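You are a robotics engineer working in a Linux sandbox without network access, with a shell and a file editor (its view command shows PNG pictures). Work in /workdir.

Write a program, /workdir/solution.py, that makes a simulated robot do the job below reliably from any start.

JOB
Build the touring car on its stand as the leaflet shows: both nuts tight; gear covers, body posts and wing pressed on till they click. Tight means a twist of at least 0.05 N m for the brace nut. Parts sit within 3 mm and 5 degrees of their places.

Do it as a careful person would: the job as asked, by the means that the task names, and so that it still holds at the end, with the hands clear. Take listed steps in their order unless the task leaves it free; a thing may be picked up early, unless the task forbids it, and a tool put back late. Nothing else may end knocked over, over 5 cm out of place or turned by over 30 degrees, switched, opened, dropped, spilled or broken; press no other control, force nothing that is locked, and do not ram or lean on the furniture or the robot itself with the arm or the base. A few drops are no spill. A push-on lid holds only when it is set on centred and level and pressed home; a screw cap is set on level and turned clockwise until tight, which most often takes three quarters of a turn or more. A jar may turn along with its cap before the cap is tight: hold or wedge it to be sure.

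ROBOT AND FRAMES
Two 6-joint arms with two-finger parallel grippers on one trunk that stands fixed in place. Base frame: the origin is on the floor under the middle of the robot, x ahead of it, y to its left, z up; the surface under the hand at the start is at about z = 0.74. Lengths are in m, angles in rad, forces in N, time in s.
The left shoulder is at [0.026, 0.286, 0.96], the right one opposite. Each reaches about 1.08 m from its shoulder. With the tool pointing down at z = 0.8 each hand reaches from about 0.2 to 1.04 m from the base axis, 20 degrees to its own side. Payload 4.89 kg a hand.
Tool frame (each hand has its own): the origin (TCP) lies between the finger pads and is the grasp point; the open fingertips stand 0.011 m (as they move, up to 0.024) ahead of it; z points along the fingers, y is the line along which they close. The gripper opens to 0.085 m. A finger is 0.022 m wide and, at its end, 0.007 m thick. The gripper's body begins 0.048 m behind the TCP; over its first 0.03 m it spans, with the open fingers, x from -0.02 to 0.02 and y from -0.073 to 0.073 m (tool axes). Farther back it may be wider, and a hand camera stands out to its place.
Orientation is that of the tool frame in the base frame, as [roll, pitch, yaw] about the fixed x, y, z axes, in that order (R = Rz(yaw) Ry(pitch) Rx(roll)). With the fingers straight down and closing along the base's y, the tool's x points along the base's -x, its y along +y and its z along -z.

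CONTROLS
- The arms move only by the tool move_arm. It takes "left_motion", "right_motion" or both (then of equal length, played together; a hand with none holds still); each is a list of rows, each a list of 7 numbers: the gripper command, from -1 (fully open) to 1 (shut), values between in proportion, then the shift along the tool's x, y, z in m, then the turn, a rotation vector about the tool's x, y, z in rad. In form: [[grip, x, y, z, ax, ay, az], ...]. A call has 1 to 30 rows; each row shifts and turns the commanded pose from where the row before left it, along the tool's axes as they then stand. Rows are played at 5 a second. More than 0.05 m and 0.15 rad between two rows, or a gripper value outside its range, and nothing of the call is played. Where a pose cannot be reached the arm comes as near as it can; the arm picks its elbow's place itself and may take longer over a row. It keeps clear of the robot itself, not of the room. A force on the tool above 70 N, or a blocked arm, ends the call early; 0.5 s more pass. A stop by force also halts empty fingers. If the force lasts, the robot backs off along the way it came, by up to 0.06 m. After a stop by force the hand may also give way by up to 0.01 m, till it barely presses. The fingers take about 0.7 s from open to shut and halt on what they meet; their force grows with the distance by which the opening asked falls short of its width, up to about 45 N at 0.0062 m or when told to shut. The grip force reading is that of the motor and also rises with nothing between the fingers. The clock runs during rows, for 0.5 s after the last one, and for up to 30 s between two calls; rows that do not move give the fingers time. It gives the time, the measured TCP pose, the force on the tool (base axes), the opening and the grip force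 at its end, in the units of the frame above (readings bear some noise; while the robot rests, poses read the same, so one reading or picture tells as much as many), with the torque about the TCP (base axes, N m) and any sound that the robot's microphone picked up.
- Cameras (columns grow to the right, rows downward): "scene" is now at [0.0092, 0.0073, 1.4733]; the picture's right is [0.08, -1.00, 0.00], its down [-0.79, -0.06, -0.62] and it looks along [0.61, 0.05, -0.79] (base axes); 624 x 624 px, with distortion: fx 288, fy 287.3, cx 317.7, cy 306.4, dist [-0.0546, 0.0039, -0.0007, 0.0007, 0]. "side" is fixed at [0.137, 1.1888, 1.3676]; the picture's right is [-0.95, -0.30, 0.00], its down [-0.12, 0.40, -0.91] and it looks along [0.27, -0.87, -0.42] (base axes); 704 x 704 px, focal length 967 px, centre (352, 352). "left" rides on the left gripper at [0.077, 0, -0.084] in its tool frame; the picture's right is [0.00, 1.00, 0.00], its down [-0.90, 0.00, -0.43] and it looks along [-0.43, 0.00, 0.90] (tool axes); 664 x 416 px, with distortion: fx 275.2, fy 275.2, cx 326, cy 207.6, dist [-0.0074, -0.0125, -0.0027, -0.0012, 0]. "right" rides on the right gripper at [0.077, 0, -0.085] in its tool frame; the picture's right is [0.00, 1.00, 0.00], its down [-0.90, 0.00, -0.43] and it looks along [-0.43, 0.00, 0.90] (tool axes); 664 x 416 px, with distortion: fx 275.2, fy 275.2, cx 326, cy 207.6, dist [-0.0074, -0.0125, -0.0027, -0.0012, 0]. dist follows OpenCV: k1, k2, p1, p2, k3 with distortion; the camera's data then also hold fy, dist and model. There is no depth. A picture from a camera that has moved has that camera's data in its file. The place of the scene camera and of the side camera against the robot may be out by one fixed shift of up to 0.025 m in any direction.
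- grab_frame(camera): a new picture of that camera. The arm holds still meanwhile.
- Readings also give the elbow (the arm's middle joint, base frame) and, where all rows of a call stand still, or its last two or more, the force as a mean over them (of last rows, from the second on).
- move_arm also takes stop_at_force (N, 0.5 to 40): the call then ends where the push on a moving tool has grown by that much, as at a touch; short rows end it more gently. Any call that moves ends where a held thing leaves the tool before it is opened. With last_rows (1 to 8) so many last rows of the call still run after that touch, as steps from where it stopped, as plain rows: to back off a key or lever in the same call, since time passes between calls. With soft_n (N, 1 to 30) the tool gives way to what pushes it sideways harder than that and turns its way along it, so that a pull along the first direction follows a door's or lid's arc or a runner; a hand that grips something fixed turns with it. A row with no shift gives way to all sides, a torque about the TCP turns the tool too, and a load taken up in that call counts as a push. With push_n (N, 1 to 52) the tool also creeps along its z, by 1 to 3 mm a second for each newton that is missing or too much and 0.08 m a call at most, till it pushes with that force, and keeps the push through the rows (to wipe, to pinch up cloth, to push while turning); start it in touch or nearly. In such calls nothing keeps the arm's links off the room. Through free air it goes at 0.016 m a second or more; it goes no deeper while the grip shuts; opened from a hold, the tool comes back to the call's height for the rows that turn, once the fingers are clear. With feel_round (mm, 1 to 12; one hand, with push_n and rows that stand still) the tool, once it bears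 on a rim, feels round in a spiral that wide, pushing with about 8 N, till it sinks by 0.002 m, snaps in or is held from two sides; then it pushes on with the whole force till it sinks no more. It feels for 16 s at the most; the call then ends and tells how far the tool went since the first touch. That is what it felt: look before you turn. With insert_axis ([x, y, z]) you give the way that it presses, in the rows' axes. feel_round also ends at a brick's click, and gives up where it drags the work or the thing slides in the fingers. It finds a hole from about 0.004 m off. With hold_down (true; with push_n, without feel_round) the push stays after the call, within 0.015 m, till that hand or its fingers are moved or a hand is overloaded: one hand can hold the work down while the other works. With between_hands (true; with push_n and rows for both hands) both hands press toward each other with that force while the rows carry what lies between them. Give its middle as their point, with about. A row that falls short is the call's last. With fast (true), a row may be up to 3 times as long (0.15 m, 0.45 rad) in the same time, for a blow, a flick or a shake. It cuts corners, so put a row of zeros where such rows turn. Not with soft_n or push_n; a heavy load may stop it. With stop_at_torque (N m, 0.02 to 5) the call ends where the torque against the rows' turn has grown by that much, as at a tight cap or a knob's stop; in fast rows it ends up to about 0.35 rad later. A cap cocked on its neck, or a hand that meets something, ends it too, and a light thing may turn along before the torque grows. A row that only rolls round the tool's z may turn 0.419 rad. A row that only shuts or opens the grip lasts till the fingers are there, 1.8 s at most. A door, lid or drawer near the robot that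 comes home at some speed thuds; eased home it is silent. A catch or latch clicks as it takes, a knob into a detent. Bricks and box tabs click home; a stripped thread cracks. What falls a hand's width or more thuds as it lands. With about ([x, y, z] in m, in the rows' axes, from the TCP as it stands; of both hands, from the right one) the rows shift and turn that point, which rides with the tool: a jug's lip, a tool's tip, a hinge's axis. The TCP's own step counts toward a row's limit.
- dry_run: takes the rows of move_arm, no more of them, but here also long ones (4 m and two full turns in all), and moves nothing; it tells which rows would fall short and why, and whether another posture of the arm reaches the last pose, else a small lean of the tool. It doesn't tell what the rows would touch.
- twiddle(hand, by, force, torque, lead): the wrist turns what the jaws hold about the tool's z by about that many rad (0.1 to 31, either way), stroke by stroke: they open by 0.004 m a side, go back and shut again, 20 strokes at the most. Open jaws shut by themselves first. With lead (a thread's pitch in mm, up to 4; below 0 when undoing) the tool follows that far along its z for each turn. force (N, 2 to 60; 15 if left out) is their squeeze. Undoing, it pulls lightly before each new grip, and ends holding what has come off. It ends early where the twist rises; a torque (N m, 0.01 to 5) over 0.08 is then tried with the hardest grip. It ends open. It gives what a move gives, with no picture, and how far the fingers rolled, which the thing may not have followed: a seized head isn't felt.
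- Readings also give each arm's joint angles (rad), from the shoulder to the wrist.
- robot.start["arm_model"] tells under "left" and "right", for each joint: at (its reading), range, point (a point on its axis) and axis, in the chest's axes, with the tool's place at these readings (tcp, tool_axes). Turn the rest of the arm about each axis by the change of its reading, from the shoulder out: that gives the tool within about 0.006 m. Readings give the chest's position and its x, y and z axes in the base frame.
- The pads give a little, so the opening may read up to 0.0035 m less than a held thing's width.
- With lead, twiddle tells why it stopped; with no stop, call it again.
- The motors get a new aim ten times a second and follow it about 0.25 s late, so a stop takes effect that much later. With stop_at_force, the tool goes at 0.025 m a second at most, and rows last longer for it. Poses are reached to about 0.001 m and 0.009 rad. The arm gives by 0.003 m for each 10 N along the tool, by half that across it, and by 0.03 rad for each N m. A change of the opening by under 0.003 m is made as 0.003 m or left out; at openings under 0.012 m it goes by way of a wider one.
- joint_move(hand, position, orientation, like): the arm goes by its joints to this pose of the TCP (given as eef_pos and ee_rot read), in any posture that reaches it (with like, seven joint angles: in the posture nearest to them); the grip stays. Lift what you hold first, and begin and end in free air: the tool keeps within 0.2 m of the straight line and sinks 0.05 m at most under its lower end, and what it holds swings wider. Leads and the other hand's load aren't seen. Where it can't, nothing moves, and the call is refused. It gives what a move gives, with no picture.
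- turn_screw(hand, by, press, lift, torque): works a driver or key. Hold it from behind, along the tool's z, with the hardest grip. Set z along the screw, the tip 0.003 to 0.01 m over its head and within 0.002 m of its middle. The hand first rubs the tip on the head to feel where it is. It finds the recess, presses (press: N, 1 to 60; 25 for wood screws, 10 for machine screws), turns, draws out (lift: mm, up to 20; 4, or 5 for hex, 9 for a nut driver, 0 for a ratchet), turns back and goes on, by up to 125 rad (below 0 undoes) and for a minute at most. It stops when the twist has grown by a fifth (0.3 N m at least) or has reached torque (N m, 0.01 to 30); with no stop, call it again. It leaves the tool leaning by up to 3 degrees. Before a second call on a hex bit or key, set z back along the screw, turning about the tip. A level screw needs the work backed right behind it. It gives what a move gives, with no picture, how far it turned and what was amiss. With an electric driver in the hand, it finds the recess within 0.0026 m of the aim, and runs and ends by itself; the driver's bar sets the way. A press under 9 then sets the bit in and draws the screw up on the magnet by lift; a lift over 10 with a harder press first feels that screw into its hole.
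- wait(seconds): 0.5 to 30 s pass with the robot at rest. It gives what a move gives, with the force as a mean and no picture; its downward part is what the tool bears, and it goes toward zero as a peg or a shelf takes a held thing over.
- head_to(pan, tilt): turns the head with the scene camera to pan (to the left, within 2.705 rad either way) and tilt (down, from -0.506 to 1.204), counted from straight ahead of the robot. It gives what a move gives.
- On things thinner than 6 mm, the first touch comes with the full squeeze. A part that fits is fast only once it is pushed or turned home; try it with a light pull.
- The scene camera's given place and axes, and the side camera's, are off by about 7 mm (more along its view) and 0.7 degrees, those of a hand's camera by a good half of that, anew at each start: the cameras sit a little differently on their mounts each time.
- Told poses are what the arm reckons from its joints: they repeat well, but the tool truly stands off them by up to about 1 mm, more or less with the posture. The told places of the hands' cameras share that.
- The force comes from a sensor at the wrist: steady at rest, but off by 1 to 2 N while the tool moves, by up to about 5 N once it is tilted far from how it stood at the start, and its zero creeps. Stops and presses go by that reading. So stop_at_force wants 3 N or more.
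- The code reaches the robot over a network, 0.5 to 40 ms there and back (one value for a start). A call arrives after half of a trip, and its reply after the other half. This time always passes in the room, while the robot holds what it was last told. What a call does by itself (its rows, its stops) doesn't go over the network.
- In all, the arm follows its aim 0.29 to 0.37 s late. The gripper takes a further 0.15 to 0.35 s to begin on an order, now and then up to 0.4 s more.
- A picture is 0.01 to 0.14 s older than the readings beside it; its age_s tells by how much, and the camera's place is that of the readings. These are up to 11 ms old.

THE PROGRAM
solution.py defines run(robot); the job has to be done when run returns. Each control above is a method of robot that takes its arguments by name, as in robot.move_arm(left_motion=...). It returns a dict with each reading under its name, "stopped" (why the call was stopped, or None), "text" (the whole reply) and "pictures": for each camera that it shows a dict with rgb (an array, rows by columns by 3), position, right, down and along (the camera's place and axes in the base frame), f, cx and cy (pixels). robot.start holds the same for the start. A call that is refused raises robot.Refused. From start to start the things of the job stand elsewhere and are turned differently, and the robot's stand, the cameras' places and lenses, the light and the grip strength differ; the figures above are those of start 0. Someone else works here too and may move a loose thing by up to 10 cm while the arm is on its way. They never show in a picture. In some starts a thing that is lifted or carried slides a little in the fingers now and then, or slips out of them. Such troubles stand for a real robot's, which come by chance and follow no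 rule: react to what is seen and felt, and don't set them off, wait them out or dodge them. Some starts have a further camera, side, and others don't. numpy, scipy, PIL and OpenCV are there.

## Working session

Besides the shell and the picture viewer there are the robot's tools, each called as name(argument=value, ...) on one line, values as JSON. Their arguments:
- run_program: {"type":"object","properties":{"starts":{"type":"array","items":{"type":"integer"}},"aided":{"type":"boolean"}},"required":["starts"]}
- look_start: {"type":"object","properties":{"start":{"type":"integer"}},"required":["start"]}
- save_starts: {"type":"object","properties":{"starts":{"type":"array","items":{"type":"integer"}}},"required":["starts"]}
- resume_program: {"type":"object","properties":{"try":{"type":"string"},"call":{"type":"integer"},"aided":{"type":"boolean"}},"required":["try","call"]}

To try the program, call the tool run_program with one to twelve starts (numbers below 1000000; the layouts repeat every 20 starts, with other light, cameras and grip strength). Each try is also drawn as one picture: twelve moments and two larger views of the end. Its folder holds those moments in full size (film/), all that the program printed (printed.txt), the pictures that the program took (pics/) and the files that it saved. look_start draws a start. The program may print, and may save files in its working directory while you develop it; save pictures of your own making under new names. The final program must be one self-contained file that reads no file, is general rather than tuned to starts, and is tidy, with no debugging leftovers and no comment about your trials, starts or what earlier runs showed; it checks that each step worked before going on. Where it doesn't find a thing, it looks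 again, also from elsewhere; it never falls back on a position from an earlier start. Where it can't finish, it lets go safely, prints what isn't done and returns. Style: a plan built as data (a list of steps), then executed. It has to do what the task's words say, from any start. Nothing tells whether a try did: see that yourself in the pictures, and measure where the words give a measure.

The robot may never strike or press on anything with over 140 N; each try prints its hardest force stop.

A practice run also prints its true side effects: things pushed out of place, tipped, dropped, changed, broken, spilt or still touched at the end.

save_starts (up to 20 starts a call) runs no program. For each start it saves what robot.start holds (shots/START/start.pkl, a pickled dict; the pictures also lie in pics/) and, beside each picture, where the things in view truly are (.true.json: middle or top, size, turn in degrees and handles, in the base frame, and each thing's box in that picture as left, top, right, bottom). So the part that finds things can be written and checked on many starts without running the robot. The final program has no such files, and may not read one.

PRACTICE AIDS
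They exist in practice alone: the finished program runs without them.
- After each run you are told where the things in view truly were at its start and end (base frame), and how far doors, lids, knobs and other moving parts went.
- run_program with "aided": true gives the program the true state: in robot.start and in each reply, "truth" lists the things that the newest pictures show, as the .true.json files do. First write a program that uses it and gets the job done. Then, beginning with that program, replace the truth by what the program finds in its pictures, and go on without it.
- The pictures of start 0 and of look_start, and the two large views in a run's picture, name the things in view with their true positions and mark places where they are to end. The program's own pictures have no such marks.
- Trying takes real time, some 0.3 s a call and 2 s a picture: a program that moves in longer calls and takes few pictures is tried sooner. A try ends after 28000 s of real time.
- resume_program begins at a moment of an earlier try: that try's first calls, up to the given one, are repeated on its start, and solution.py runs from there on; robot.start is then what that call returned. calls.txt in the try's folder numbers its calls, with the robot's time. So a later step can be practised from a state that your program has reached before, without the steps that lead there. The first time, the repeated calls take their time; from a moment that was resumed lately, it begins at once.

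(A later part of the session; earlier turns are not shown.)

```bash
cd /workdir && cat src/c_view.py src/e_find.py
```

```text
# ---------------------------------------------------------------------------
# Pictures, and fitting a shape to the edges in them
# ---------------------------------------------------------------------------

def told_pose(picture):
    u, _, vt = np.linalg.svd(np.array([picture['right'], picture['down'], picture['along']]).T)
    return pose_of(np.array(picture['position']) * 1000, u @ vt)


# Each colour's palest and deepest tint against the mat's (log red/green, log blue/green), how far a pixel may
# stray to the side of these, and the range of its log brightness.
COLOURS = dict(
    purple=((0.08, 0.17), (0.66, 1.24), 0.12, (-1.6, 0.7)),
    yellow=((0.13, -0.48), (0.36, -2.4), 0.12, (-1.3, 0.9)),
    brass=((0.08, -0.28), (0.37, -1.35), 0.125, (-1.6, 0.7)),
    orange=((0.62, -0.08), (0.82, -1.9), 0.25, (-1.6, 0.9)),
    cream=((0.044, -0.066), (0.15, -0.23), 0.045, (-0.7, 0.7)),
    red=((0.36, 0.07), (2.7, 0.48), 0.2, (-1.8, 0.8)),
    green=((-0.33, -0.27), (-3.5, -2.6), 0.33, (-2.1, 0.7)),
    teal=((-0.36, 0.01), (-2.0, 0.04), 0.16, (-1.5, 0.7)),
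    blue=((-0.1, 0.22), (-0.8, 1.24), 0.22, (-1.6, 0.7)),
    white=((0.014, 0.029), (0.075, 0.163), 0.04, (-0.7, 2.0)),
    grey=((0.007, 0.028), (0.048, 0.192), 0.055, (-1.5, -0.02)),
    black=((0.0, 0.0), (0.075, 0.3), 0.12, (-9.0, -0.45)),
)


def ramp(values, middle, width):
    return (0.5 + (values - middle) / width).clip(0, 1)


class View:
    """A picture of a hand's camera; clear marks the pixels that the fingers leave free."""

    def __init__(self, picture, hand):
        self.hand, self.rgb = hand, np.asarray(picture['rgb'], np.uint8)
        self.focal = np.array([picture['f'], picture.get('fy', picture['f'])])
        self.centre = np.array([picture['cx'], picture['cy']])
        self.dist = np.array(picture.get('dist', np.zeros(5)), float)
        self.tool = told_pose(picture) @ inverse(hand.told_mount)
        self.size = np.array(self.rgb.shape[1::-1])
        fingers = np.zeros(self.rgb.shape[:2], np.uint8)
        for solid in gripper_shape(round(np.clip(hand.opening, 0, OPEN))).solids:
            fill(fingers, self.project(moved(inverse(hand.mount), solid.corners)), 1)
        margin = 5 if hand.calibrated else 41
        self.clear = cv2.dilate(fingers, np.ones((margin, margin), np.uint8)) == 0
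        self.tints, self.maps = None, {}

    @property
    def pose(self):
        return self.tool @ self.hand.mount

    def project(self, points):
        """Pixels of points given in the camera's frame; far outside the picture for those it can't see."""
        flat = (points[:, :2] / np.maximum(points[:, 2:], 1e-3)).clip(-9, 9)
        k1, k2, p1, p2, _ = self.dist
        r2 = np.minimum(np.square(flat).sum(axis=1, keepdims=True), 2.8)
        skew = np.array([p2, p1])
        return (flat * (1 + r2 * (k1 + k2 * r2) + 2 * flat @ skew[:, None]) + r2 * skew) * self.focal + self.centre

    def pixels(self, points):
        return self.project(moved(inverse(self.pose), points))

    def shows(self, pixels, margin=3):
        inside = ((pixels >= margin) & (pixels < self.size - 1 - margin)).all(axis=1)
        column, row = np.rint(pixels[inside]).astype(int).T
        inside[inside] = self.clear[row, column]
        return inside

    def colour(self, name):
        """How much each pixel looks like that colour (0 to 255)."""
        if self.tints is None:
            logs = np.log(cv2.GaussianBlur(self.rgb.astype(np.float32), (0, 0), 0.7) / self.hand.mat_colour + 0.05)
            tints = np.stack([logs[..., 0] - logs[..., 1], logs[..., 2] - logs[..., 1], logs.max(axis=2)])
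            mat = tints[:, (np.hypot(tints[0], tints[1]) < 0.025) & (tints[2] > -0.6)]
            if mat.shape[1] > 8000:
                tints -= (np.median(mat, axis=1) - [0, 0, 0.05])[:, None, None]
            self.tints = tints.astype(np.float16)
        if name not in self.maps:
            pale, deep, stray, (darkest, brightest) = COLOURS[name]
            red, blue, light = self.tints.astype(np.float32) - np.float32([*pale, 0])[:, None, None]
            a, b = unit(np.subtract(deep, pale)).tolist()
            along, aside = red * a + blue * b, np.abs(red * b - blue * a)
            likeness = (ramp(along, 0, 0.5 * stray) * ramp(-along, -math.dist(pale, deep), stray)
                        * ramp(-aside, -stray, 0.8 * stray) * ramp(light, darkest, 0.3) * ramp(-light, -brightest, 0.3))
            self.maps[name] = (255 * likeness).astype(np.uint8)
        return self.maps[name]

    def edges(self):
        """For eight directions, how clearly an edge runs that way near each pixel, against its surroundings."""
        smooth = cv2.GaussianBlur(self.rgb.astype(np.float32), (0, 0), 0.6)
        right, down = (cv2.Scharr(smooth, -1, *order, scale=1 / 32) for order in ((1, 0), (0, 1)))
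        products = [(a * b).sum(axis=2) for a, b in ((down, down), (right, down), (right, right))]
        maps = []
        for angle in np.arange(8) * math.pi / 8:
            c, s = math.cos(angle), math.sin(angle)
            across = products[0] * c * c - products[1] * 2 * c * s + products[2] * s * s
            square = np.maximum(across - 4 * (products[0] + products[2] - across), 0)
            normal = cv2.line(np.zeros((3, 3), np.uint8), *[(1 - k * round(s), 1 + k * round(c)) for k in (-1, 1)], 1)
            crest = square / (square + 64) * (across >= cv2.dilate(across, normal))
            near = np.minimum(cv2.GaussianBlur(crest, (0, 0), 1.3) * 3.3, 1)
            maps.append(((near - 0.7 * cv2.blur(near, (15, 15)) - 0.1) * self.clear).astype(np.float16))
        return np.pad(maps, ((0, 0), (1, 1), (1, 1)))

    def ground_point(self, pixel, height):
        """Where the ray through the pixel meets the level plane at that height."""
        matrix = np.array([[self.focal[0], 0, self.centre[0]], [0, self.focal[1], self.centre[1]], [0, 0, 1]])
        flat = cv2.undistortPoints(np.array([[pixel]], float), matrix, self.dist)[0, 0]
        ray, eye = self.pose[:3, :3] @ [*flat, 1], self.pose[:3, 3]
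        return eye + ray * (height - eye[2]) / min(ray[2], -1e-3)


def fill(canvas, pixels, value):
    cv2.fillConvexPoly(canvas, cv2.convexHull((pixels * 16).astype(np.int32)), value, cv2.LINE_8, 4)


def find_edges(image, pixels, normals, reach):
    """For each pixel the signed way along its normal to the likeliest edge, and that edge's strength."""
    step = 0.5 if reach < 5 else 1.0
    ways = np.arange(-reach - 1 - step, reach + 1 + step + 0.01, step)
    spots = pixels[:, None] + ways[None, :, None] * normals[:, None]
    along = normals[:, None, ::-1] * [1, -1]
    profile = sum(cv2.remap(image, (spots + s * along).astype(np.float32), None, cv2.INTER_CUBIC,
                            borderMode=cv2.BORDER_REPLICATE).astype(np.float32) for s in (-1, 0, 1)) / 3
    slope = np.linalg.norm(profile[:, 2:] - profile[:, :-2], axis=2) / (2 * step)
    left, middle, right = slope[:, :-2], slope[:, 1:-1], slope[:, 2:]
    ways = ways[2:-2]
    merit = np.where((middle >= left) & (middle > right), middle * np.exp(-(ways / reach) ** 2), 0)
    rows, best = np.arange(len(pixels)), merit.argmax(axis=1)
    left, middle, right = left[rows, best], middle[rows, best], right[rows, best]
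    fine = (0.5 * (right - left) / np.maximum(2 * middle - left - right, 1e-6)).clip(-0.5, 0.5)
    return ways[best] + fine * step, np.where(merit[rows, best] > 0, middle, 0)


def edges_in_view(shape, pose, view, others):
    """The shape's edge samples that the view shows, given other shapes at their poses."""
    eye = view.pose[:3, 3]
    index = shape.edges_seen(moved(inverse(pose), eye))
    index = index[view.shows(view.pixels(moved(pose, shape.points[index])))]
    for other, at in others:
        to_other = inverse(at)
        index = index[~other.hides(moved(to_other, eye), moved(to_other @ pose, shape.points[index]))]
    return index


def edge_rows(shape, pose, view, index, reach):
    """Linear equations for a step of the pose that brings these edge samples onto the picture's edges."""
    local = inverse(view.pose) @ pose
    points = moved(local, shape.traces[index])
    pixels = view.project(points)
    rates = np.stack([view.project(points + 0.01 * axis) - pixels for axis in local[:3, :3].T], axis=2) * 100
    normals = unit(np.einsum('ijk,ik->ij', rates, shape.tangents[index]))[:, ::-1] * [1, -1]
    pull = np.einsum('ij,ijk->ik', normals, rates)
    return np.c_[pull, np.cross(shape.points[index], pull)], *find_edges(view.rgb, pixels, normals, reach)


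def fit(shape, pose, views, spread, others=(), axes=np.eye(3), reaches=(4, 3, 2, 1.5, 1.5)):
    """The pose that matches the pictures' edges, and how well each edge sample agrees (0 to 1).
    spread says how far the shape's middle may shift along the axes and turn about them."""
    to_axes = axes.T @ pose[:3, :3]
    stiffness = np.block([[to_axes, to_axes @ np.cross(np.eye(3), shape.middle).T], [np.zeros((3, 3)), to_axes]])
    stiffness /= np.array(spread)[:, None]
    start, prior = pose, stiffness.T @ stiffness
    for turn_number, reach in enumerate(reaches):
        if turn_number % 2 == 0:
            seen = [(view, edges_in_view(shape, pose, view, others)) for view in views]
        found = [edge_rows(shape, pose, view, index, reach) for view, index in seen if len(index)]
        if not found:
            return start, np.zeros(1)
        rows, ways, strength = map(np.concatenate, zip(*found))
        step = np.zeros(6)
        for scale in (0.8, 0.5, 0.35, 0.3):
            miss = (ways - rows @ step) / max(scale * reach, 0.7)
            weight = strength ** 2 / (strength ** 2 + 64) / (1 + miss ** 2) ** 2
            step = np.linalg.solve(rows.T @ (rows * weight[:, None]) + prior,
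                                   rows.T @ (weight * ways) + prior @ offset(pose, start))
        pose = nudged(pose, step)
    return pose, weight


def sweep(shape, pose, view, others, shifts, turns, count):
    """Of all these shifts and turns (about the shape's middle) of the pose, so many that match the view's edges
    best, no two of them alike."""
    middle, eye, found = moved(pose, shape.middle), inverse(view.pose), []
    for rot in turns:
        turned = pose_of(middle, rot) @ shifted(pose, -middle)
        index = edges_in_view(shape, turned, view, others)
        stride = len(index) // 160 + 1
        points = moved(eye @ turned, shape.traces[index[::stride]])
        runs = view.project(points + shape.tangents[index[::stride]] @ (eye @ turned)[:3, :3].T) - view.project(points)
        ways = np.rint(np.arctan2(runs[:, 1], runs[:, 0]) * 8 / math.pi).astype(int) % 8
        pixels = view.project((points + (shifts @ eye[:3, :3].T)[:, None]).reshape(-1, 3))
        column, row = np.rint(pixels + 1).clip(0, view.size + 1).astype(int).T.reshape(2, len(shifts), -1)
        scores = view.edges[ways, row, column].sum(axis=1, dtype=float) * stride
        found += [(scores[k], shifted(turned, shifts[k])) for k in np.argsort(-scores)[:30]]
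    best, corners = [], shape.corners[::len(shape.corners) // 12 + 1]
    for _, pose in sorted(found, key=lambda pair: -pair[0]):
        if len(best) < count and all(np.abs(moved(pose, corners) - moved(other, corners)).max() > 2.5 for other in best):
            best.append(pose)
    return best
# ---------------------------------------------------------------------------
# Finding parts by their colours
# ---------------------------------------------------------------------------

RING = np.ones((7, 7), np.uint8)
LIKELY, SURE = 0.46, 0.55


def covered(view, things, height):
    """The pixels taken by the fingers and by those solids of the things that stand higher than the height."""
    canvas = np.zeros(view.clear.shape, np.uint8)
    for shape, pose in things:
        corners = moved(pose, shape.corners)
        local = moved(inverse(view.pose), corners)
        pixels = view.project(local)
        for span in shape.spans:
            if corners[span, 2].max() > height and local[span, 2].min() > 5:
                fill(canvas, pixels[span], 1)
    return (cv2.dilate(canvas, np.ones((5, 5), np.uint8)) > 0) | ~view.clear


class Likeness:
    """Scores poses of a shape near a place by painting it into views: the overlap of its colours with those
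    seen (0 to 1), where the key colour counts most. Channel 0 of the maps holds any of its colours, channel 1
    the key colour and the last two the others."""

    def __init__(self, shape, key, views, things, place, grain=1.1):
        self.shape = shape
        colours = [key] + sorted({s.colour for s in shape.solids} - {key})
        self.paints = [(255, *(255 * (c == s.colour) for c in colours)) for s in shape.solids]
        self.views = []
        for view in views:
            maps = np.dstack([view.colour(c) for c in (colours * 4)[:4]])[..., [3, 0, 1, 2]].copy()
            maps[..., 0] = maps.max(axis=2) * ~covered(view, things, -math.inf)
            maps[covered(view, things, place[2])] = (0, 90, 90, 90)
            detail = view.focal[0] / np.linalg.norm(view.pose[:3, 3] - place)
            scale = min(1, 1 / (detail * grain))
            maps = cv2.resize(maps, None, fx=scale, fy=scale, interpolation=cv2.INTER_AREA)
            self.views.append((view, inverse(view.pose), maps, scale, (detail * scale) ** -2))

    def __call__(self, pose, count=None):
        matched, total = np.zeros(2), np.full(2, 1e-9)
        for view, to_camera, maps, scale, weight in self.views[:count]:
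            local = to_camera @ pose
            pixels = (view.project(moved(local, self.shape.corners)) + 0.5) * scale - 0.5
            left, top, width, height = cv2.boundingRect(pixels.astype(np.float32)) + np.array([-3, -3, 6, 6])
            if max(width, height) > 1000:
                return 0
            pixels = ((pixels - (left, top)) * 16).astype(np.int32)
            canvas = np.zeros((height, width, 4), np.uint8)
            for k in np.argsort(-np.square(moved(local, self.shape.centres)).sum(axis=1)):
                cv2.fillConvexPoly(canvas, cv2.convexHull(pixels[self.shape.spans[k]]), self.paints[k], cv2.LINE_8, 4)
            area = np.array(cv2.sumElems(canvas)[:2])
            seen = maps[max(0, top):max(0, top + height), max(0, left):max(0, left + width)]
            canvas = canvas[max(0, -top):, max(0, -left):][:seen.shape[0], :seen.shape[1]]
            sums, inside, spilt = np.zeros(4), 0, 0
            if seen.size:
                sums, inside = np.array(cv2.sumElems(seen & canvas)), cv2.sumElems(canvas)[:2]
                spilt = cv2.sumElems(seen & seen[..., :1] & cv2.dilate(canvas, RING) & ~canvas)[:2]
            matched += weight * ([sums[1:].sum(), sums[1]] + 0.35 * (area - inside))
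            total += weight * (area + spilt)
        return (matched / total).mean()

    def slide(self, pose, eye, rises):
        """The best of the poses that lie higher by these rises on the ray to the eye."""
        ray = eye - moved(pose, self.shape.middle)
        return max((shifted(pose, rise * ray / ray[2]) for rise in rises), key=self)

    def climb(self, pose, steps, freedoms, axes=None):
        """The best pose nearby, as (score, pose). Freedoms 0 to 2 are shifts along the axes (level ones unless
        given) and 3 to 5 turns about them."""
        if axes is None:
            long = pose[:3, np.argmax((self.shape.high - self.shape.low) * np.hypot(pose[0, :3], pose[1, :3]))]
            axes = turn(Z, math.atan2(long[1], long[0]))
        frame = pose_of(moved(pose, self.shape.middle), axes)
        riding = inverse(frame) @ pose
        squares = np.square(np.ptp(moved(riding, self.shape.corners), axis=0))
        moves = np.diag(1 / np.r_[1, 1, 1, np.sqrt(squares.sum() - squares) / 3 + 4])
        best = self(pose)
        for step in steps:
            for _ in range(6):
                before = best
                for freedom in freedoms:
                    for _ in range(2):
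                        trial = nudged(frame, step * moves[freedom])
                        if (score := self(trial @ riding)) > best:
                            frame, best = trial, score
                            break
                        moves[freedom] *= -1
                if best < before + 0.004:
                    break
        return best, frame @ riding


def blobs(kind, view, things, height):
    """Places at that height where the view shows a patch of the part's key colour, of about its size."""
    mask = (view.colour(kind.key) > 110) & ~covered(view, things, height - 5)
    mask = cv2.morphologyEx(mask.astype(np.uint8), cv2.MORPH_OPEN, np.ones((3, 3), np.uint8))
    _, _, stats, centres = cv2.connectedComponentsWithStats(mask)
    found = []
    for count, centre in zip(stats[1:, cv2.CC_STAT_AREA], centres[1:]):
        if count > 12:
            place = view.ground_point(centre, height)
            ray = moved(inverse(view.pose), place)
            share = count * ray[2] ** 3 / np.linalg.norm(ray) / view.focal.prod() / kind.key_area
            if 0.15 < share < 3.5:
                found.append((abs(math.log(share)), place, view, centre))
    return found


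def best_views(views, place, things, count):
    """Up to so many views that show the place well, from different sides."""
    rays = {}
    for view in views:
        eye = view.pose[:3, 3]
        around = place + 9 * np.vstack([np.eye(3), -np.eye(3)[:2]])
        seen = view.shows(view.pixels(around))
        for shape, pose in things:
            seen &= ~shape.hides(moved(inverse(pose), eye), moved(inverse(pose), around), slack=12)
        if seen.sum() > 1:
            rays[view] = (place - eye, seen.mean())
    chosen = []

    def worth(view):
        ray, seen = rays[view]
        novel = min([angle_between(ray, rays[other][0]) for other in chosen] + [0.5])
        return seen ** 2 * (0.2 + novel) / np.linalg.norm(ray) ** 2

    while len(chosen) < min(count, len(rays)):
        chosen.append(max((view for view in rays if view not in chosen), key=worth))
    return chosen


def resting_guesses(kind, view, pixel, level):
    """All the ways in which the part can lie at that level with its key colour at the pixel."""
    guesses = []
    for up in kind.ups:
        x, y, _ = view.ground_point(pixel, level + (kind.key_point - kind.shape.corners).dot(up).max())
        round_top = kind.spin is not None and abs(kind.spin @ up) > 0.99
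        yaws = np.arange(0, 1 if round_top else 180 if kind.twin and abs(up[2]) > 0.99 else 360, 15) * DEG
        guesses += [kind.resting(up, yaw, [x, y, level]) for yaw in yaws]
    return guesses


def recognise(kind, views, bench, things, guesses, eye, rises=range(-12, 17, 4)):
    """The guess that matches best once it is refined, as (score, pose); the guesses look right from the eye but
    may be off in height. The part is taken to lie in one of its resting ways, upright above all, unless
    another pose matches clearly better."""
    likeness = Likeness(kind.shape, kind.key, views, things, moved(guesses[0], kind.shape.middle))
    ranked = sorted(((likeness(pose, 2), pose) for pose in guesses), key=lambda pair: -pair[0])
    lifted, first = max(((likeness.slide(pose, eye, rises), pose) for _, pose in ranked[:6]), key=lambda pair: likeness(pair[0]))
    if abs((way := lifted[:3, 3] - first[:3, 3])[2]) > 5:
        ranked += [(likeness(pose, 2), pose) for pose in (shifted(guess, way) for guess in guesses)]
        ranked.sort(key=lambda pair: -pair[0])
    starts = []
    for score, pose in ranked:
        kin = [other for other in starts if kind.apart(pose[2, :3], other[2, :3]) < 5 * DEG]
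        if (score > max(0.15, (0.7 if kin else 0.55) * ranked[0][0]) and len(kin) < 2 + 2 * (len(starts) < 6)
                and all(misfit(kind, pose, other)[1] > 40 * DEG or abs(pose[2, 3] - other[2, 3]) > 5 for other in kin)):
            starts.append(pose)
    flat = sorted((likeness.climb(pose, (3, 1.5), (0, 1, 5)) for pose in starts), key=lambda pair: -pair[0])
    flat = [pose for rank, (score, pose) in enumerate(flat) if score > max(0.25, flat[0][0] - 0.16)
            and (rank < 3 or all(kind.apart(pose[2, :3], other[2, :3]) > 5 * DEG for _, other in flat[:rank]))]
    chosen = flat[:2] + [pose for pose in flat[2:] if pose[2, 2] > 0.99][:1]
    raised = [likeness.climb(likeness.slide(pose, eye, (0, -3, 3, -6, 6)), (1.5,), (2, 0, 1, 5))[1] for pose in chosen]
    tilted = [likeness.climb(pose, (3, 1.5), (3, 4, 2, 0, 1, 5))[1] for pose in raised]
    fits = [fit(kind.shape, pose, views, (3, 3, 3, tilt, tilt, 0.15), things)
            for poses, tilt in ((flat + raised, 1e-4), (raised + tilted, 0.15)) for pose in poses]
    results, edges = [(0, guesses[0])], max([len(agreement) for _, agreement in fits], default=1)
    for pose, agreement in fits:
        up, support = pose[2, :3], gap(kind.shape, pose, [(ROOM, bench.mat)] + things, 4, enough=-5)
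        score = 0.5 * (likeness(pose) + 0.3 + (agreement - 0.3).sum() / edges) - 0.02 * max(0, abs(support) - 1.5)
        score += 0.025 + 0.02 * any(kind.apart(up, rest) < 0.3 * DEG for rest in kind.ups) + (0.05 if kind.plain else 0.012) * (up[2] - 1)
        results.append((score, pose))
    return max(results, key=lambda pair: pair[0])


def alike(kind, pose, other):
    """The pose, turned within the part's symmetry to come nearest to the other."""
    options = [pose, pose @ pose_of(rot=turn(Z, math.pi))][:1 + kind.twin]
    if kind.spin is not None:
        options = [pose_of(p[:3, 3], swing(other[:3, :3] @ kind.spin, p[:3, :3] @ kind.spin) @ other[:3, :3]) for p in options]
    return max(options, key=lambda p: np.sum(p[:3, :3] * other[:3, :3]))


def misfit(kind, pose, other):
    """How far apart two poses of a part are: the distance of its middles and the angle."""
    pose = alike(kind, pose, other)
    return (np.linalg.norm(moved(pose, kind.shape.middle) - moved(other, kind.shape.middle)),
            np.linalg.norm(rotvec(inverse(other) @ pose)))


def search(kind, views, bench, things, count=1, raised=0, expected=None):
    """The likeliest poses of a part among the things as (score, pose), best first. raised is how far over
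    the mat it is thought to lie; an expected pose is tried first."""
    height = bench.mat[2, 3] + raised + kind.key_point[2] - kind.shape.low[2]
    seeds = [seed for view in views for seed in blobs(kind, view, things, height) if bench.holds(seed[1])]
    tried, results = [], []
    if expected is not None:
        key, lowest = moved(expected, kind.key_point), moved(expected, kind.shape.corners)[:, 2].min()
        level = lowest if lowest > bench.level(key) + 12 else bench.level(key)
        guesses = [expected] + resting_guesses(kind, views[0], views[0].pixels(key[None])[0], level)
        results.append(recognise(kind, views, bench, things, guesses, views[0].pose[:3, 3]))
    for _, place, view, pixel in sorted(seeds, key=lambda s: s[0] + np.linalg.norm(s[1] - s[2].pose[:3, 3]) / 150):
        if len(tried) > count + 7 or sum(score > SURE for score, _ in results) >= count:
            break
        explained = any(score > LIKELY and kind.shape.nearest(moved(inverse(pose), place[None]), 12) < 12
                        for score, pose in results)
        if not explained and all(np.linalg.norm(place - other) > 12 for other in tried):
            tried.append(place)
            if chosen := best_views(views, place, things, 3):
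                guesses = resting_guesses(kind, view, pixel, bench.level(place) + raised)
                results.append(recognise(kind, chosen, bench, things, guesses, view.pose[:3, 3]))
    distinct = []
    for score, pose in sorted(results, key=lambda pair: -pair[0]):
        if all(misfit(kind, pose, other)[0] > 10 for _, other in distinct):
            distinct.append((score, pose))
    return distinct


# ---------------------------------------------------------------------------
# The chassis, and the true places of the cameras
# ---------------------------------------------------------------------------

def spot_chassis(view, height):
    """The rough pose of the chassis, whose red posts and studs stand out, as (score, pose)."""
    mask = (view.colour('red') > 110) & view.clear
    _, _, stats, centres = cv2.connectedComponentsWithStats(mask.astype(np.uint8))
    largest = np.argsort(-stats[1:, cv2.CC_STAT_AREA])[:14] + 1
    places = [view.ground_point(centres[k], height + 36) for k in largest]
    if not places:
        return 0, None
    likeness = Likeness(CHASSIS, 'red', [view], [], places[0], grain=3)
    guesses = [pose_of(place - 36 * Z, turn(Z, yaw * DEG)) @ pose_of((-x, -y, 0))
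               for place in places for yaw in range(0, 360, 10) for x, y in ((-32, -35), (60, -35))]
    climbs = [likeness.climb(pose, (8, 4, 2), (0, 1, 5)) for pose in sorted(guesses, key=likeness)[-6:]]
    return max(climbs, key=lambda pair: pair[0])


def calibrate(hand, views, car):
    """Corrects the place of the hand's camera so that its views agree about the chassis.
    Gives the chassis' pose and how far the views still disagree (1 is usual)."""
    def errors(steps):
        mount, pose = nudged(hand.told_mount, steps[:6]), nudged(car, steps[6:])
        apart = [offset(local, inverse(view.tool @ mount) @ pose) / np.repeat((0.4, 0.002), 3) for view, local in zip(views, seen)]
        return np.concatenate(apart + [steps / np.repeat((5, 0.01, 15, 0.03), 3)])

    steps = np.zeros(12)
    for reaches in ((8, 6, 4, 3, 2), (5, 3, 2, 1.5), (3, 2, 1.5, 1.5)):
        pose, seen = nudged(car, steps[6:]), []
        for view in views:
            starts = [pose]
            if not steps.any():
                likeness = Likeness(CHASSIS, 'red', [view], [], pose[:3, 3] + 30 * Z)
                starts.append(likeness.climb(pose, (6, 3, 1.5), (0, 1, 2, 5))[1])
            fits = [fit(CHASSIS, start, [view], (5, 5, 5, 0.02, 0.02, 0.02), reaches=reaches) for start in starts]
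            seen.append(inverse(view.pose) @ max(fits, key=lambda pair: pair[1].mean())[0])
        result = least_squares(errors, steps, loss='soft_l1', x_scale=np.repeat((1, 0.005, 1, 0.005), 3))
        steps, hand.mount = result.x, nudged(hand.told_mount, result.x[:6])
    return nudged(car, steps[6:]), math.sqrt(np.mean(result.fun[:-12] ** 2))


def mat_colour(views, bench):
    """The colour of the mat in these views, which all other colours are judged against."""
    grid = moved(bench.mat, [(x, y, 0) for x in range(-340, 341, 8) for y in range(-236, 85, 8)])
    samples = []
    for view in views:
        pixels = view.pixels(grid)
        column, row = np.rint(pixels[view.shows(pixels)]).astype(int).T
        samples.append(view.rgb[row, column])
    samples = np.vstack(samples).astype(np.float32)
    bright = samples[samples[:, 1] > np.percentile(samples[:, 1], 40)]
    return np.median(bright / bright[:, 1:2], axis=0) * np.float32(np.percentile(bright[:, 1], 30))
```

```bash
cd /workdir && cat src/f_grasp.py src/g_scout.py
```

```text
# ---------------------------------------------------------------------------
# Choosing how to take a part and where to bring it
# ---------------------------------------------------------------------------

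# Where the pads can bear on each part: the axis they close along and the box between them.
PINCHES = dict(
    battery=[(1, (-36, 36), (-15, 15), (2, 19)), (0, (-36, 36), (-15, 15), (2, 19)), (2, (-36, 36), (-15, 15), (0, 19))],
    brace=[(1, (-18, 18), (-4, 4), (4, 12)), (1, (-50, 50), (-7, 7), (0, 4))],
    nut=[(1, (-1, 1), (-8, 8), (3, 13))],
    control=[(1, (-15, 15), (-13, 13), (0, 18)), (0, (-15, 15), (-13, 13), (0, 20)), (2, (-15, 15), (-13, 13), (0, 20))],
    servo=[(1, (-7.5, 7.5), (-16, 16), (0, 27)), (0, (-7.5, 7.5), (-16, 16), (0, 27))],
    receiver=[(1, (-10, 10), (-13, 13), (2, 16)), (0, (-10, 10), (-13, 13), (2, 16)), (2, (-10, 10), (-13, 13), (0, 16))],
    motor=[(0, (-22, 32), (-5, 5), (-6, 6)), (1, (-22, 22), (-14, 14), (-1, 1))],
    axle=[(0, (-3, 3), ys, (-1, 1)) for ys in ((-58, -17), (17, 58))],
    shaft=[(1, (-70, 50), (-3, 3), (-1, 1))],
    cover=[(1, (-26, 26), (-20, 20), (0, 12.5)), (0, (-26, 26), (-20, 20), (0, 12.5))],
    deck=[(1, (-20, 20), (-5, 5), (3, 13)), (1, (-60, 60), (-11, 11), (0, 3))],
    post=[(1, (-1, 1), (-6.5, 6.5), (0, 19))],
    wing=[(0, (-9, 21), (-46, 46), (22, 31)), (1, (-5.6, 7), (-9.3, 9.3), (0, 19))],
    bumper=[(0, (-14, 11), (-32, 32), (0, 16)), (2, (-10, 11), (-30, 30), (0, 16))],
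)
HALF_TURN = pose_of(rot=turn(Z, math.pi))
APPROACH = 26  # how far from a part the hand takes its last look
STEEPEST = 56 * DEG  # the tool's greatest lean


@dataclass(eq=False)
class Grasp:
    """A pose of the tool in a part's frame, the width between the pads, and a cost for its weaknesses."""
    tool: np.ndarray
    width: float
    cost: float


@dataclass(eq=False)
class Move:
    """How a hand is to take a part that lies at the pose, and where it is to leave it: at the target, which is
    a resting place in the base frame if aside, else a seat in the car's frame."""
    hand: Hand
    pose: np.ndarray
    grasp: Grasp
    opening: float
    pull: np.ndarray
    target: np.ndarray
    release: float
    aside: bool


@functools.cache
def grasps_at(kind, pinch, along):
    """The grasps of one pinch in which the fingers point along the given direction of the part."""
    axis, *spans = pinch
    close, width = np.eye(3)[axis], np.ptp(spans[axis])
    frame = np.c_[cross(close, along), close, along]
    grid = [[np.mean(span)] if k == axis else np.linspace(*span, round(np.ptp(span) / 1.5) + 1) for k, span in enumerate(spans)]
    (us, middles, vs), mass = (np.array(list(itertools.product(*grid))) @ frame).T, kind.mass_point @ frame
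    start = np.clip(mass[0], us.min(), us.max()) if np.ptp(us) > 12 else us.mean()
    found = []
    for centre in start + np.array([0, -2, 2, -4, 4, -8, 8, -14, 14, -22, 22, -30, 30, -38, 38]):
        under = np.abs(us - centre) < 10
        for depth in (3.5, 5, 6, 7, 9, 12, 16) if under.any() and np.ptp(us[under]) > min(5.5, np.ptp(us) - 0.1) else ():
            tip = vs[under].min() + depth
            held = under & (vs < tip - 0.9)
            u, v = us[held], vs[held]
            extent, bearing = math.hypot(u.max() - u.min(), v.max() - v.min()), u.mean()
            cost = (0.09 * max(0, 9 - depth) ** 2 + 0.02 * depth + 25 / (extent + 2)
                    + 0.05 * (bearing - centre) ** 2 + 0.08 * abs(bearing - mass[0]))
            found.append(Grasp(pose_of(frame @ [centre, middles[0], tip - tip_reach(width)], frame), width, cost))
    return found


def grasps(kind, up):
    """The grasps in which the tool doesn't lean too far while that direction of the part points up."""
    found = []
    for pinch in PINCHES[kind.name]:
        for angle in range(0, 360, 15):
            along = turn(np.eye(3)[pinch[0]], angle * DEG) @ (X if pinch[0] == 2 else -Z)
            if along @ up < -math.cos(STEEPEST):
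                found += grasps_at(kind, pinch, tuple(along))
    return found


@functools.cache
def encloses(kind, grasp):
    """Whether the fingers get round the part without touching it elsewhere."""
    return gap(gripper_shape(round(grasp.width + 2)), grasp.tool, [(kind.shape, np.eye(4))], 0.5) > 0.2


def equivalents(kind, pose):
    """The poses in which the part looks the same; one that is round about a level axis keeps its z up."""
    if kind.spin is None:
        return [pose, pose @ HALF_TURN][:1 + kind.twin]
    axis, top = pose[:3, :3] @ kind.spin, X if kind.spin[2] else Z
    up = unit(np.cross(np.cross(axis, Z + 0.03 * X * (abs(axis[2]) > 0.99)), axis))
    level = pose_of(pose[:3, 3], np.c_[axis, up, np.cross(axis, up)] @ np.c_[kind.spin, top, np.cross(kind.spin, top)].T)
    if kind.spin[2]:
        return [level @ pose_of(rot=turn(Z, angle * DEG)) for angle in range(0, 360, 30 if abs(axis[2]) > 0.7 else 180)]
    return [level, level @ HALF_TURN][:1 + kind.twin]


def lean(tool):
    return math.acos(np.clip(-tool[2, 2], -1, 1))


def finger_room(tools, width, things, margins):
    """The best opening for the fingers at these tool poses and a cost for its tightness. The first of the things
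    is the room, whose surfaces they may come nearer to."""
    def clearance(opening, others, least):
        for tool in tools:
            least = gap(gripper_shape(round(opening)), tool, others, least, enough=0.8) if least > 0.8 else least
        return least

    ground, play, opening = clearance(width, things[:1], 3), 0, width
    for margin in margins if ground > 0.8 and clearance(width, things[1:], 1) > 0.8 else ():
        if margin / 2 > play and width + margin <= OPEN and clearance(width + margin, things[:1], 1) > 0.8:
            clear = clearance(width + margin, things[1:], min(margin / 2, 4))
            play, opening = max((play, opening), (clear + 0.01 * margin, width + margin))
    return opening, 6 / play + 3 / ground - 2.45 if play > 0.9 else math.inf


def arm_room(hand, tools, bench, things):
    """Whether the arm reaches the tool poses, and higher up, with its wrist and camera clear."""
    return (all(hand.reaches(tool, bench.mat[2, 3]) for tool in tools + [shifted(tools[-1], 50 * Z)])
            and all(gap(WRIST_SHAPE, tool, things, 7) > 6 for tool in tools))


def way_out(kind, pose, things):
    """The level pull, mostly none, after which the part can be lifted freely."""
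    def tightest(ways):
        return min(gap(kind.shape, shifted(pose, way), things, 2, enough=-3) for way in ways)

    rises, now = np.outer((3, 6, 12, 24), Z), tightest([Z])
    if tightest(rises) > min(now, 1.2) - 0.8:
        return np.zeros(3)
    for length in (4, 8, 12, 18, 26):
        pulls = [length * turn(Z, angle * DEG) @ X + Z for angle in range(0, 360, 30)]
        room, pull = max(((tightest(pull + rises), pull) for pull in pulls
                          if tightest([0.5 * pull, pull]) > min(now, 0.6) - 0.5), key=lambda pair: pair[0], default=(0, None))
        if room > 1.9:
            return pull
    return np.zeros(3)


def free_places(bench, kind, things):
    """Places on the mat between the two arms and away from the car, the roomiest first."""
    points = np.vstack([moved(at, shape.points[::3]) for shape, at in things[1:]])[:, :2]
    places = moved(bench.mat, [(x, y, 0) for x in range(-280, 281, 14) for y in range(-220, -69, 14)
                               if y < -100 - kind.shape.radius * (abs(x) < 200)])
    room = np.minimum(KDTree(points).query(places[:, :2])[0], kind.shape.radius + 45)
    return places[np.argsort(0.08 * np.abs(places[:, 1]) - room)[:50]]


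def restings(bench, things, places, hand, kind, grasp, up):
    """A way to lay the part down at one of the places with that side up, as (cost, pose, opening to let go).
    Where the fingers would meet the mat first, it is let go from a little higher."""
    fingers = moved(grasp.tool, gripper_shape(round(grasp.width)).corners)
    drop, release = max(0, (kind.shape.corners @ up).min() - (fingers @ up).min() + 1), min(OPEN, grasp.width + 10)
    for place, yaw in itertools.product(places, (0, 180, 90, 270, 45, 135, 225, 315)) if drop < 4.5 else ():
        target = kind.resting(up, heading(bench.car) + yaw * DEG, place + drop * Z)
        target = shifted(target, (place - moved(target, kind.shape.middle)) * [1, 1, 0])
        tools = [target @ grasp.tool, shifted(target @ grasp.tool, 20 * Z)]
        if (arm_room(hand, tools, bench, things) and gap(kind.shape, target, things[1:], 8) > 7
                and gap(gripper_shape(round(release)), tools[0], things[1:], 5) > 4):
            return [(1.5 * drop, target, release)]
    return []


class Planner:
    """Finds the cheapest moves for a loose part."""

    def __init__(self, bench, hands, part):
        self.bench, self.hands, self.kind = bench, hands, part.kind
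        self.things = bench.obstacles(but=part)
        self.pull = way_out(part.kind, part.pose, bench.things(but=part))
        poses = equivalents(part.kind, part.pose)
        self.options = [(grasp.cost + 5 * lean(pose @ grasp.tool) ** 2, pose, grasp)
                        for pose in poses[:(len(poses) + 1) // 2] for grasp in grasps(part.kind, pose[2, :3])]

    def to_seat(self, seat, fussy):
        """The move that brings the part straight to its seat, if there is one; if fussy, only with a firm grasp."""
        steepest = 1 * DEG if seat.screwed else 16 * DEG if fussy else 46 * DEG
        options = [(cost + 9 * lean(grasp.tool) ** 2, pose, grasp, seat) for cost, pose, grasp in self.options
                   if lean(grasp.tool) < steepest and grasp.cost < (6 if fussy else 12)
                   and not (seat.screwed and abs(grasp.tool[0, 3]) > 0.1)]
        return self.cheapest(options, self.seatings, aside=False)

    def aside(self):
        """The move to a free place within reach of both hands, where the part lies upright or else on its side."""
        places = free_places(self.bench, self.kind, self.things)
        for ups in ([Z], [X, -X, Y, -Y]):
            ups = [up for up in ups if any(self.kind.apart(up, rest) < 15 * DEG for rest in self.kind.ups)]
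            options = [(cost + 5 * angle_between(-up, grasp.tool[:3, 2]) ** 2, pose, grasp, up)
                       for cost, pose, grasp in self.options for up in ups
                       if abs(up @ grasp.tool[:3, 1]) < 0.1 and up @ grasp.tool[:3, 2] < -math.cos(STEEPEST)]
            ends = lambda hand, grasp, up, _: restings(self.bench, self.things, places, hand, self.kind, grasp, up)
            if move := self.cheapest(options, ends, aside=True):
                return move
        return None

    def cheapest(self, options, ends, aside):
        best, bound = None, math.inf
        for cost, pose, grasp, end in sorted(options, key=lambda option: option[0]):
            if cost + 1 > bound:
                break
            tool = pose @ grasp.tool
            takers = [(hand, flip) for hand in self.hands for flip in (np.eye(4), HALF_TURN)
                      if hand.reaches(tool @ flip, self.bench.mat[2, 3])]
            if not takers or not encloses(self.kind, grasp):
                continue
            way = [tool, nudged(tool, np.r_[-APPROACH * Z, 0, 0, 0]), shifted(tool, self.pull + 10 * Z)]
            opening, tightness = finger_room(way, grasp.width, self.things, (12, 7, 4))
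            for hand, flip in takers:
                if cost + tightness < bound and arm_room(hand, [at @ flip for at in way], self.bench, self.things):
                    held = Grasp(grasp.tool @ flip, grasp.width, grasp.cost)
                    so_far = cost + tightness + hand.strain(tool @ flip)
                    for more, target, release in ends(hand, held, end, bound - so_far):
                        if so_far + more < bound:
                            bound = so_far + more
                            best = Move(hand, pose, held, opening, self.pull, target, release, aside)
        return best

    def seatings(self, hand, grasp, seat, bound):
        """A way to seat the part with this grasp, as (cost, pose in the car's frame, opening to let go)."""
        found = []
        for target in seat.poses:
            tool = target @ grasp.tool
            if hand.reaches(self.bench.car @ tool, self.bench.mat[2, 3]):
                eye = (tool @ hand.mount)[:3, 3]
                outlook = 0.015 * math.hypot(eye[0] - 0.7 * target[0, 3], eye[1]) + 0.02 * max(0, 70 - eye[2] + tool[2, 3])
                found.append((outlook + hand.strain(self.bench.car @ tool), target))
        for cost, target in sorted(found, key=lambda pair: pair[0]):
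            tools = [self.bench.car @ shifted(target, way) @ grasp.tool for way in [np.zeros(3), *seat.way]]
            if cost < bound:
                release, tightness = finger_room(tools, grasp.width, self.things, (8, 4))
                if cost + tightness < bound and arm_room(hand, tools, self.bench, self.things):
                    bound = cost + tightness
                    yield bound, target, release
# ---------------------------------------------------------------------------
# Getting about the bench and looking at it
# ---------------------------------------------------------------------------

MAT_HEIGHT = 748
LOOKOUTS = [(730, 0, 0), (680, 100, -25), (680, -100, 25), (800, 0, 20), (600, 0, -20)]  # x, y, bearing
CALIBRATION_VIEWS = [(0, -10, 40), (0, 40, 40), (-90, 38, 0), (-90, -5, 0), (90, -5, 0), (90, 38, 0)]  # bearing, slant, y
SURVEY_SPOTS = [(30, 110), (-90, 110), (-210, 110), (-210, 320), (-90, 320), (30, 320)]  # from the chassis


def lowest(things):
    return min(moved(pose, shape.corners)[:, 2].min() for shape, pose in things)


def highest(things):
    return max(moved(pose, shape.corners)[:, 2].max() for shape, pose in things)


class Scout:
    """Moves the hands over the bench, one at a time, and keeps track of what lies there."""

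    def __init__(self, robot):
        self.hands = [Hand(robot, side) for side in ('left', 'right')]
        self.bench = None

    def clearance(self, hand, poses, limit):
        things = self.bench.obstacles()
        return min(gap(shape, at, things, limit) for pose in poses for shape, at in hand.body(pose))

    def overhead(self, hand, pose):
        """The pose, drawn back by the freest way till hand and load are higher than everything on the mat."""
        rise = highest(self.bench.things()) + 12 - lowest(hand.body(pose))
        if rise < 2:
            return pose
        ways = [Z] if lean(pose) < 5 * DEG else [Z, (Z + pose[:3, 2] / pose[2, 2]) / 2, pose[:3, 2] / pose[2, 2]]
        if len(ways) > 1:
            rises = np.arange(6, rise, 12).tolist() + [rise]
            ways.sort(key=lambda way: -self.clearance(hand, [shifted(pose, up * way) for up in rises], 3))
        return shifted(pose, rise * ways[0])

    def rise(self, hand):
        if (top := self.overhead(hand, hand.aim)) is not hand.aim:
            hand.follow(hand.line(hand.aim, top), tolerance=30)

    def cross_over(self, hand, goal):
        """Moves a raised hand to the goal, by a detour toward the robot if the room is in the way."""
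        for back, up in sorted(itertools.product((0, 70, 140, 210), (0, 25, 50)), key=sum):
            turns = [hand.drawn_in(shifted(end, (-back, 0, up))) for end in (hand.aim, goal)]
            stops = [hand.aim, *turns, goal] if back + up else [hand.aim, goal]
            poses = [pose for a, b in itertools.pairwise(stops) for pose in hand.line(a, b)]
            if self.clearance(hand, poses[1:-1] or poses, 6) > min(5, self.clearance(hand, [hand.aim, goal], 6) - 0.5):
                return hand.follow(poses, tolerance=5)
        raise Trouble(f'the {hand.side} hand has no free way')

    def park(self, hand):
        if np.linalg.norm(hand.aim[:3, 3] - hand.home[:3, 3]) > 20:
            self.rise(hand)
            self.cross_over(hand, hand.home)

    def travel(self, hand, goal, opening=None, alone=True):
        """Brings the hand up, across and down to the goal; if alone, the other hand gets out of the way first."""
        for other in self.hands if alone else ():
            if other is not hand:
                self.park(other)
        self.rise(hand)
        if opening is not None and abs(opening - hand.asked) > 1:
            hand.grip(opening)
        top = self.overhead(hand, goal)
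        self.cross_over(hand, hand.drawn_in(top))
        if np.linalg.norm(hand.aim[:3, 3] - goal[:3, 3]) > 1 and hand.creep(goal, 8, still=1):
            raise Trouble(f'the {hand.side} hand met something on its way down')

    def outlook(self, hand, target, bearing, slant, distance):
        """A pose for a view of the target that the arm reaches with room to spare, or None."""
        for pose in hand.leaned(hand.view_pose(target, bearing * DEG, slant * DEG, distance), target):
            if hand.reaches(pose, self.bench.mat[2, 3]):
                body = (gripper_shape(round(OPEN)), WRIST_SHAPE)
                return pose if all(gap(shape, pose, self.bench.obstacles(), 16) > 15 for shape in body) else None
        return None

    def look_from(self, hand, poses):
        views = []
        for pose in poses:
            if pose is not None:
                self.travel(hand, pose, OPEN)
                views.append(hand.look())
        return views

    def measure_up(self, hand):
        """Calibrates the hand's camera on the chassis; tells whether the chassis truly is there."""
        centre = self.bench.car[:3, 3]
        views = self.look_from(hand, [self.outlook(hand, centre + (0, hand.sign * y, 25), bearing, slant, 200)
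                                      for bearing, slant, y in CALIBRATION_VIEWS])
        if len(views) < 3:
            return False
        car, disagreement = calibrate(hand, views, self.bench.car)
        agreement = fit(CHASSIS, car, views, (1, 1, 1, 0.01, 0.01, 0.01))[1].mean()
        note('calibrated', hand.side, car[:3, 3], offset(hand.told_mount, hand.mount)[:3], disagreement, agreement)  #dbg
        keep('cal', views, [(CHASSIS, car)])  #dbg
        if disagreement > 2.5 or agreement < 0.3:
            return False
        self.bench = Bench(car)
        hand.calibrated, hand.mat_colour = True, mat_colour(views, self.bench)
        return True

    def find_chassis(self):
        left, right = self.hands
        right.go(right.home)
        for x, y, bearing in LOOKOUTS:
            pose = left.view_pose(np.array([x, y, MAT_HEIGHT]), bearing * DEG, 25 * DEG, 450)
            self.travel(left, pose) if self.bench else left.go(pose)
            score, car = spot_chassis(left.look(), MAT_HEIGHT)
            note('chassis', score, car is not None and car[:3, 3], car is not None and heading(car) / DEG)  #dbg
            if score > 0.33 and car[0, 1] > 0:
                self.bench = Bench(car)
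                if all(self.measure_up(hand) for hand in self.hands):
                    return
        raise Trouble('the chassis is not to be found')

    def survey(self, bearing, slant):
        """Pictures of the whole bench."""
        views = []
        for hand in sorted(self.hands, key=lambda hand: hand.aim is hand.home or hand.sign * hand.aim[1, 3] > 550):
            targets = [self.bench.mat[:3, 3] + (x, hand.sign * y, 0) for x, y in SURVEY_SPOTS]
            views += self.look_from(hand, [self.outlook(hand, target, hand.sign * bearing, slant, 265) for target in targets])
        return views

    def review(self, views, first=None, levels=(0,)):
        """Forgets loose parts that the views don't show where they were, and looks for all that are missing."""
        bench = self.bench
        for part in bench.parts:
            if part.pose is not None and not part.fitted:
                place, things = moved(part.pose, part.kind.shape.middle), bench.things(but=part)
                chosen = best_views(views, place, things, 2)
                if len(chosen) > 1 and Likeness(part.kind.shape, part.kind.key, chosen, things, place)(part.pose) < 0.2:
                    note('  forget', part.kind.name)  #dbg
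                    part.pose, part.last_seen = None, place
        for raised, kind in itertools.product(levels, KINDS.values()):
            missing = sorted((p for p in bench.parts if p.kind is kind and p.pose is None), key=lambda p: p is not first)
            if missing and (not raised or first in missing):
                for part, (score, pose) in zip(missing, search(kind, views, bench, bench.things(), len(missing), raised)):
                    note('  found', kind.name, score, where(bench, kind, pose), raised)  #dbg
                    if score > LIKELY:
                        part.pose = pose
        keep('review', views, bench.things())  #dbg

    def take_stock(self):
        """Finds the chassis, then the parts."""
        self.find_chassis()
        bench, views = self.bench, self.survey(0, 10)
        bench.mat = fit(FIXTURES, bench.mat, views, (2, 2, 0.5, 1e-4, 1e-4, 0.01), [(CHASSIS, bench.car)])[0]
        self.review(views)

    def hunt(self, part):
        """Finds a missing part: round the place where it was last, else anywhere on the bench."""
        if part.last_seen is not None:
            target = np.r_[part.last_seen[:2], self.bench.mat[2, 3]]
            hand = self.hands[int(target[1] < 0)]
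            poses = [self.outlook(hand, target, *way, 270) for way in ((-70, 35), (0, 0), (70, 35), (0, 35))]
            self.review(self.look_from(hand, poses), part, (0, 24, 44, 62))
        for bearing, slant in ((0, 10), (60, 32), (-60, 32)):
            if part.pose is None:
                self.review(self.survey(bearing, slant), part, (0, 24, 44, 62))
        if part.pose is None:
            raise Lost(f'the {part.kind.name} is not to be found')

    def close_views(self, shape, pose, things):
        """Two near pictures that show the shape well from different sides."""
        target, points = moved(pose, shape.middle), moved(pose, shape.points[::len(shape.points) // 40 + 1])
        long = pose[:3, np.argmax(shape.high - shape.low)]
        hand, options = self.hands[int(target[1] < 0)], []
        near = [(other, inverse(at)) for other, at in things
                if np.linalg.norm(moved(at, other.middle) - target) < other.radius + shape.radius + 100]
        for bearing, slant in itertools.product(range(-180, 180, 30), (-18, 10, 38)):
            if (tool := self.outlook(hand, target, bearing, slant, max(175, 1.5 * shape.radius))) is not None:
                eye = (tool @ hand.mount)[:3, 3]
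                hidden = sum(other.hides(moved(to, eye), moved(to, points)) for other, to in near) > 0
                ray = unit(target - eye)
                worth = 1 - np.mean(hidden) - 0.25 * abs(long @ ray) * (shape.radius > 60)
                options.append((tool, worth, ray - 0.6 * long * (long @ ray), hand.posture(tool)[2]))
        now = hand.posture(hand.aim)[2]
        pair = max(itertools.permutations(options, 2), default=options, key=lambda two: (
            two[0][1] * two[1][1] * min(np.linalg.norm(two[0][2] - two[1][2]), 0.7)
            + 0.02 * two[0][1] - 0.012 * (abs(two[0][3] - now) + abs(two[1][3] - two[0][3]) + abs(two[1][3]))))
        return self.look_from(hand, [option[0] for option in pair])

    def locate(self, part):
        """Measures the pose of a loose part from near by."""
        kind = part.kind
        for _ in range(4):
            if part.pose is None:
                self.hunt(part)
            things, expected = self.bench.things(but=part), part.pose
            views = self.close_views(kind.shape, expected, things)
            score, part.pose = search(kind, views, self.bench, things, expected=expected)[0] if views else (0, expected)
            note('  located', kind.name, score, where(self.bench, kind, part.pose), misfit(kind, part.pose, expected))  #dbg
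            keep('locate ' + kind.name, views, [(kind.shape, part.pose), (kind.shape, expected)])  #dbg
            if score < LIKELY:
                part.pose, part.last_seen = None, expected[:3, 3]
            elif misfit(kind, part.pose, expected)[0] < 15:
                return
        raise Trouble(f'the {kind.name} is not to be made out')
```

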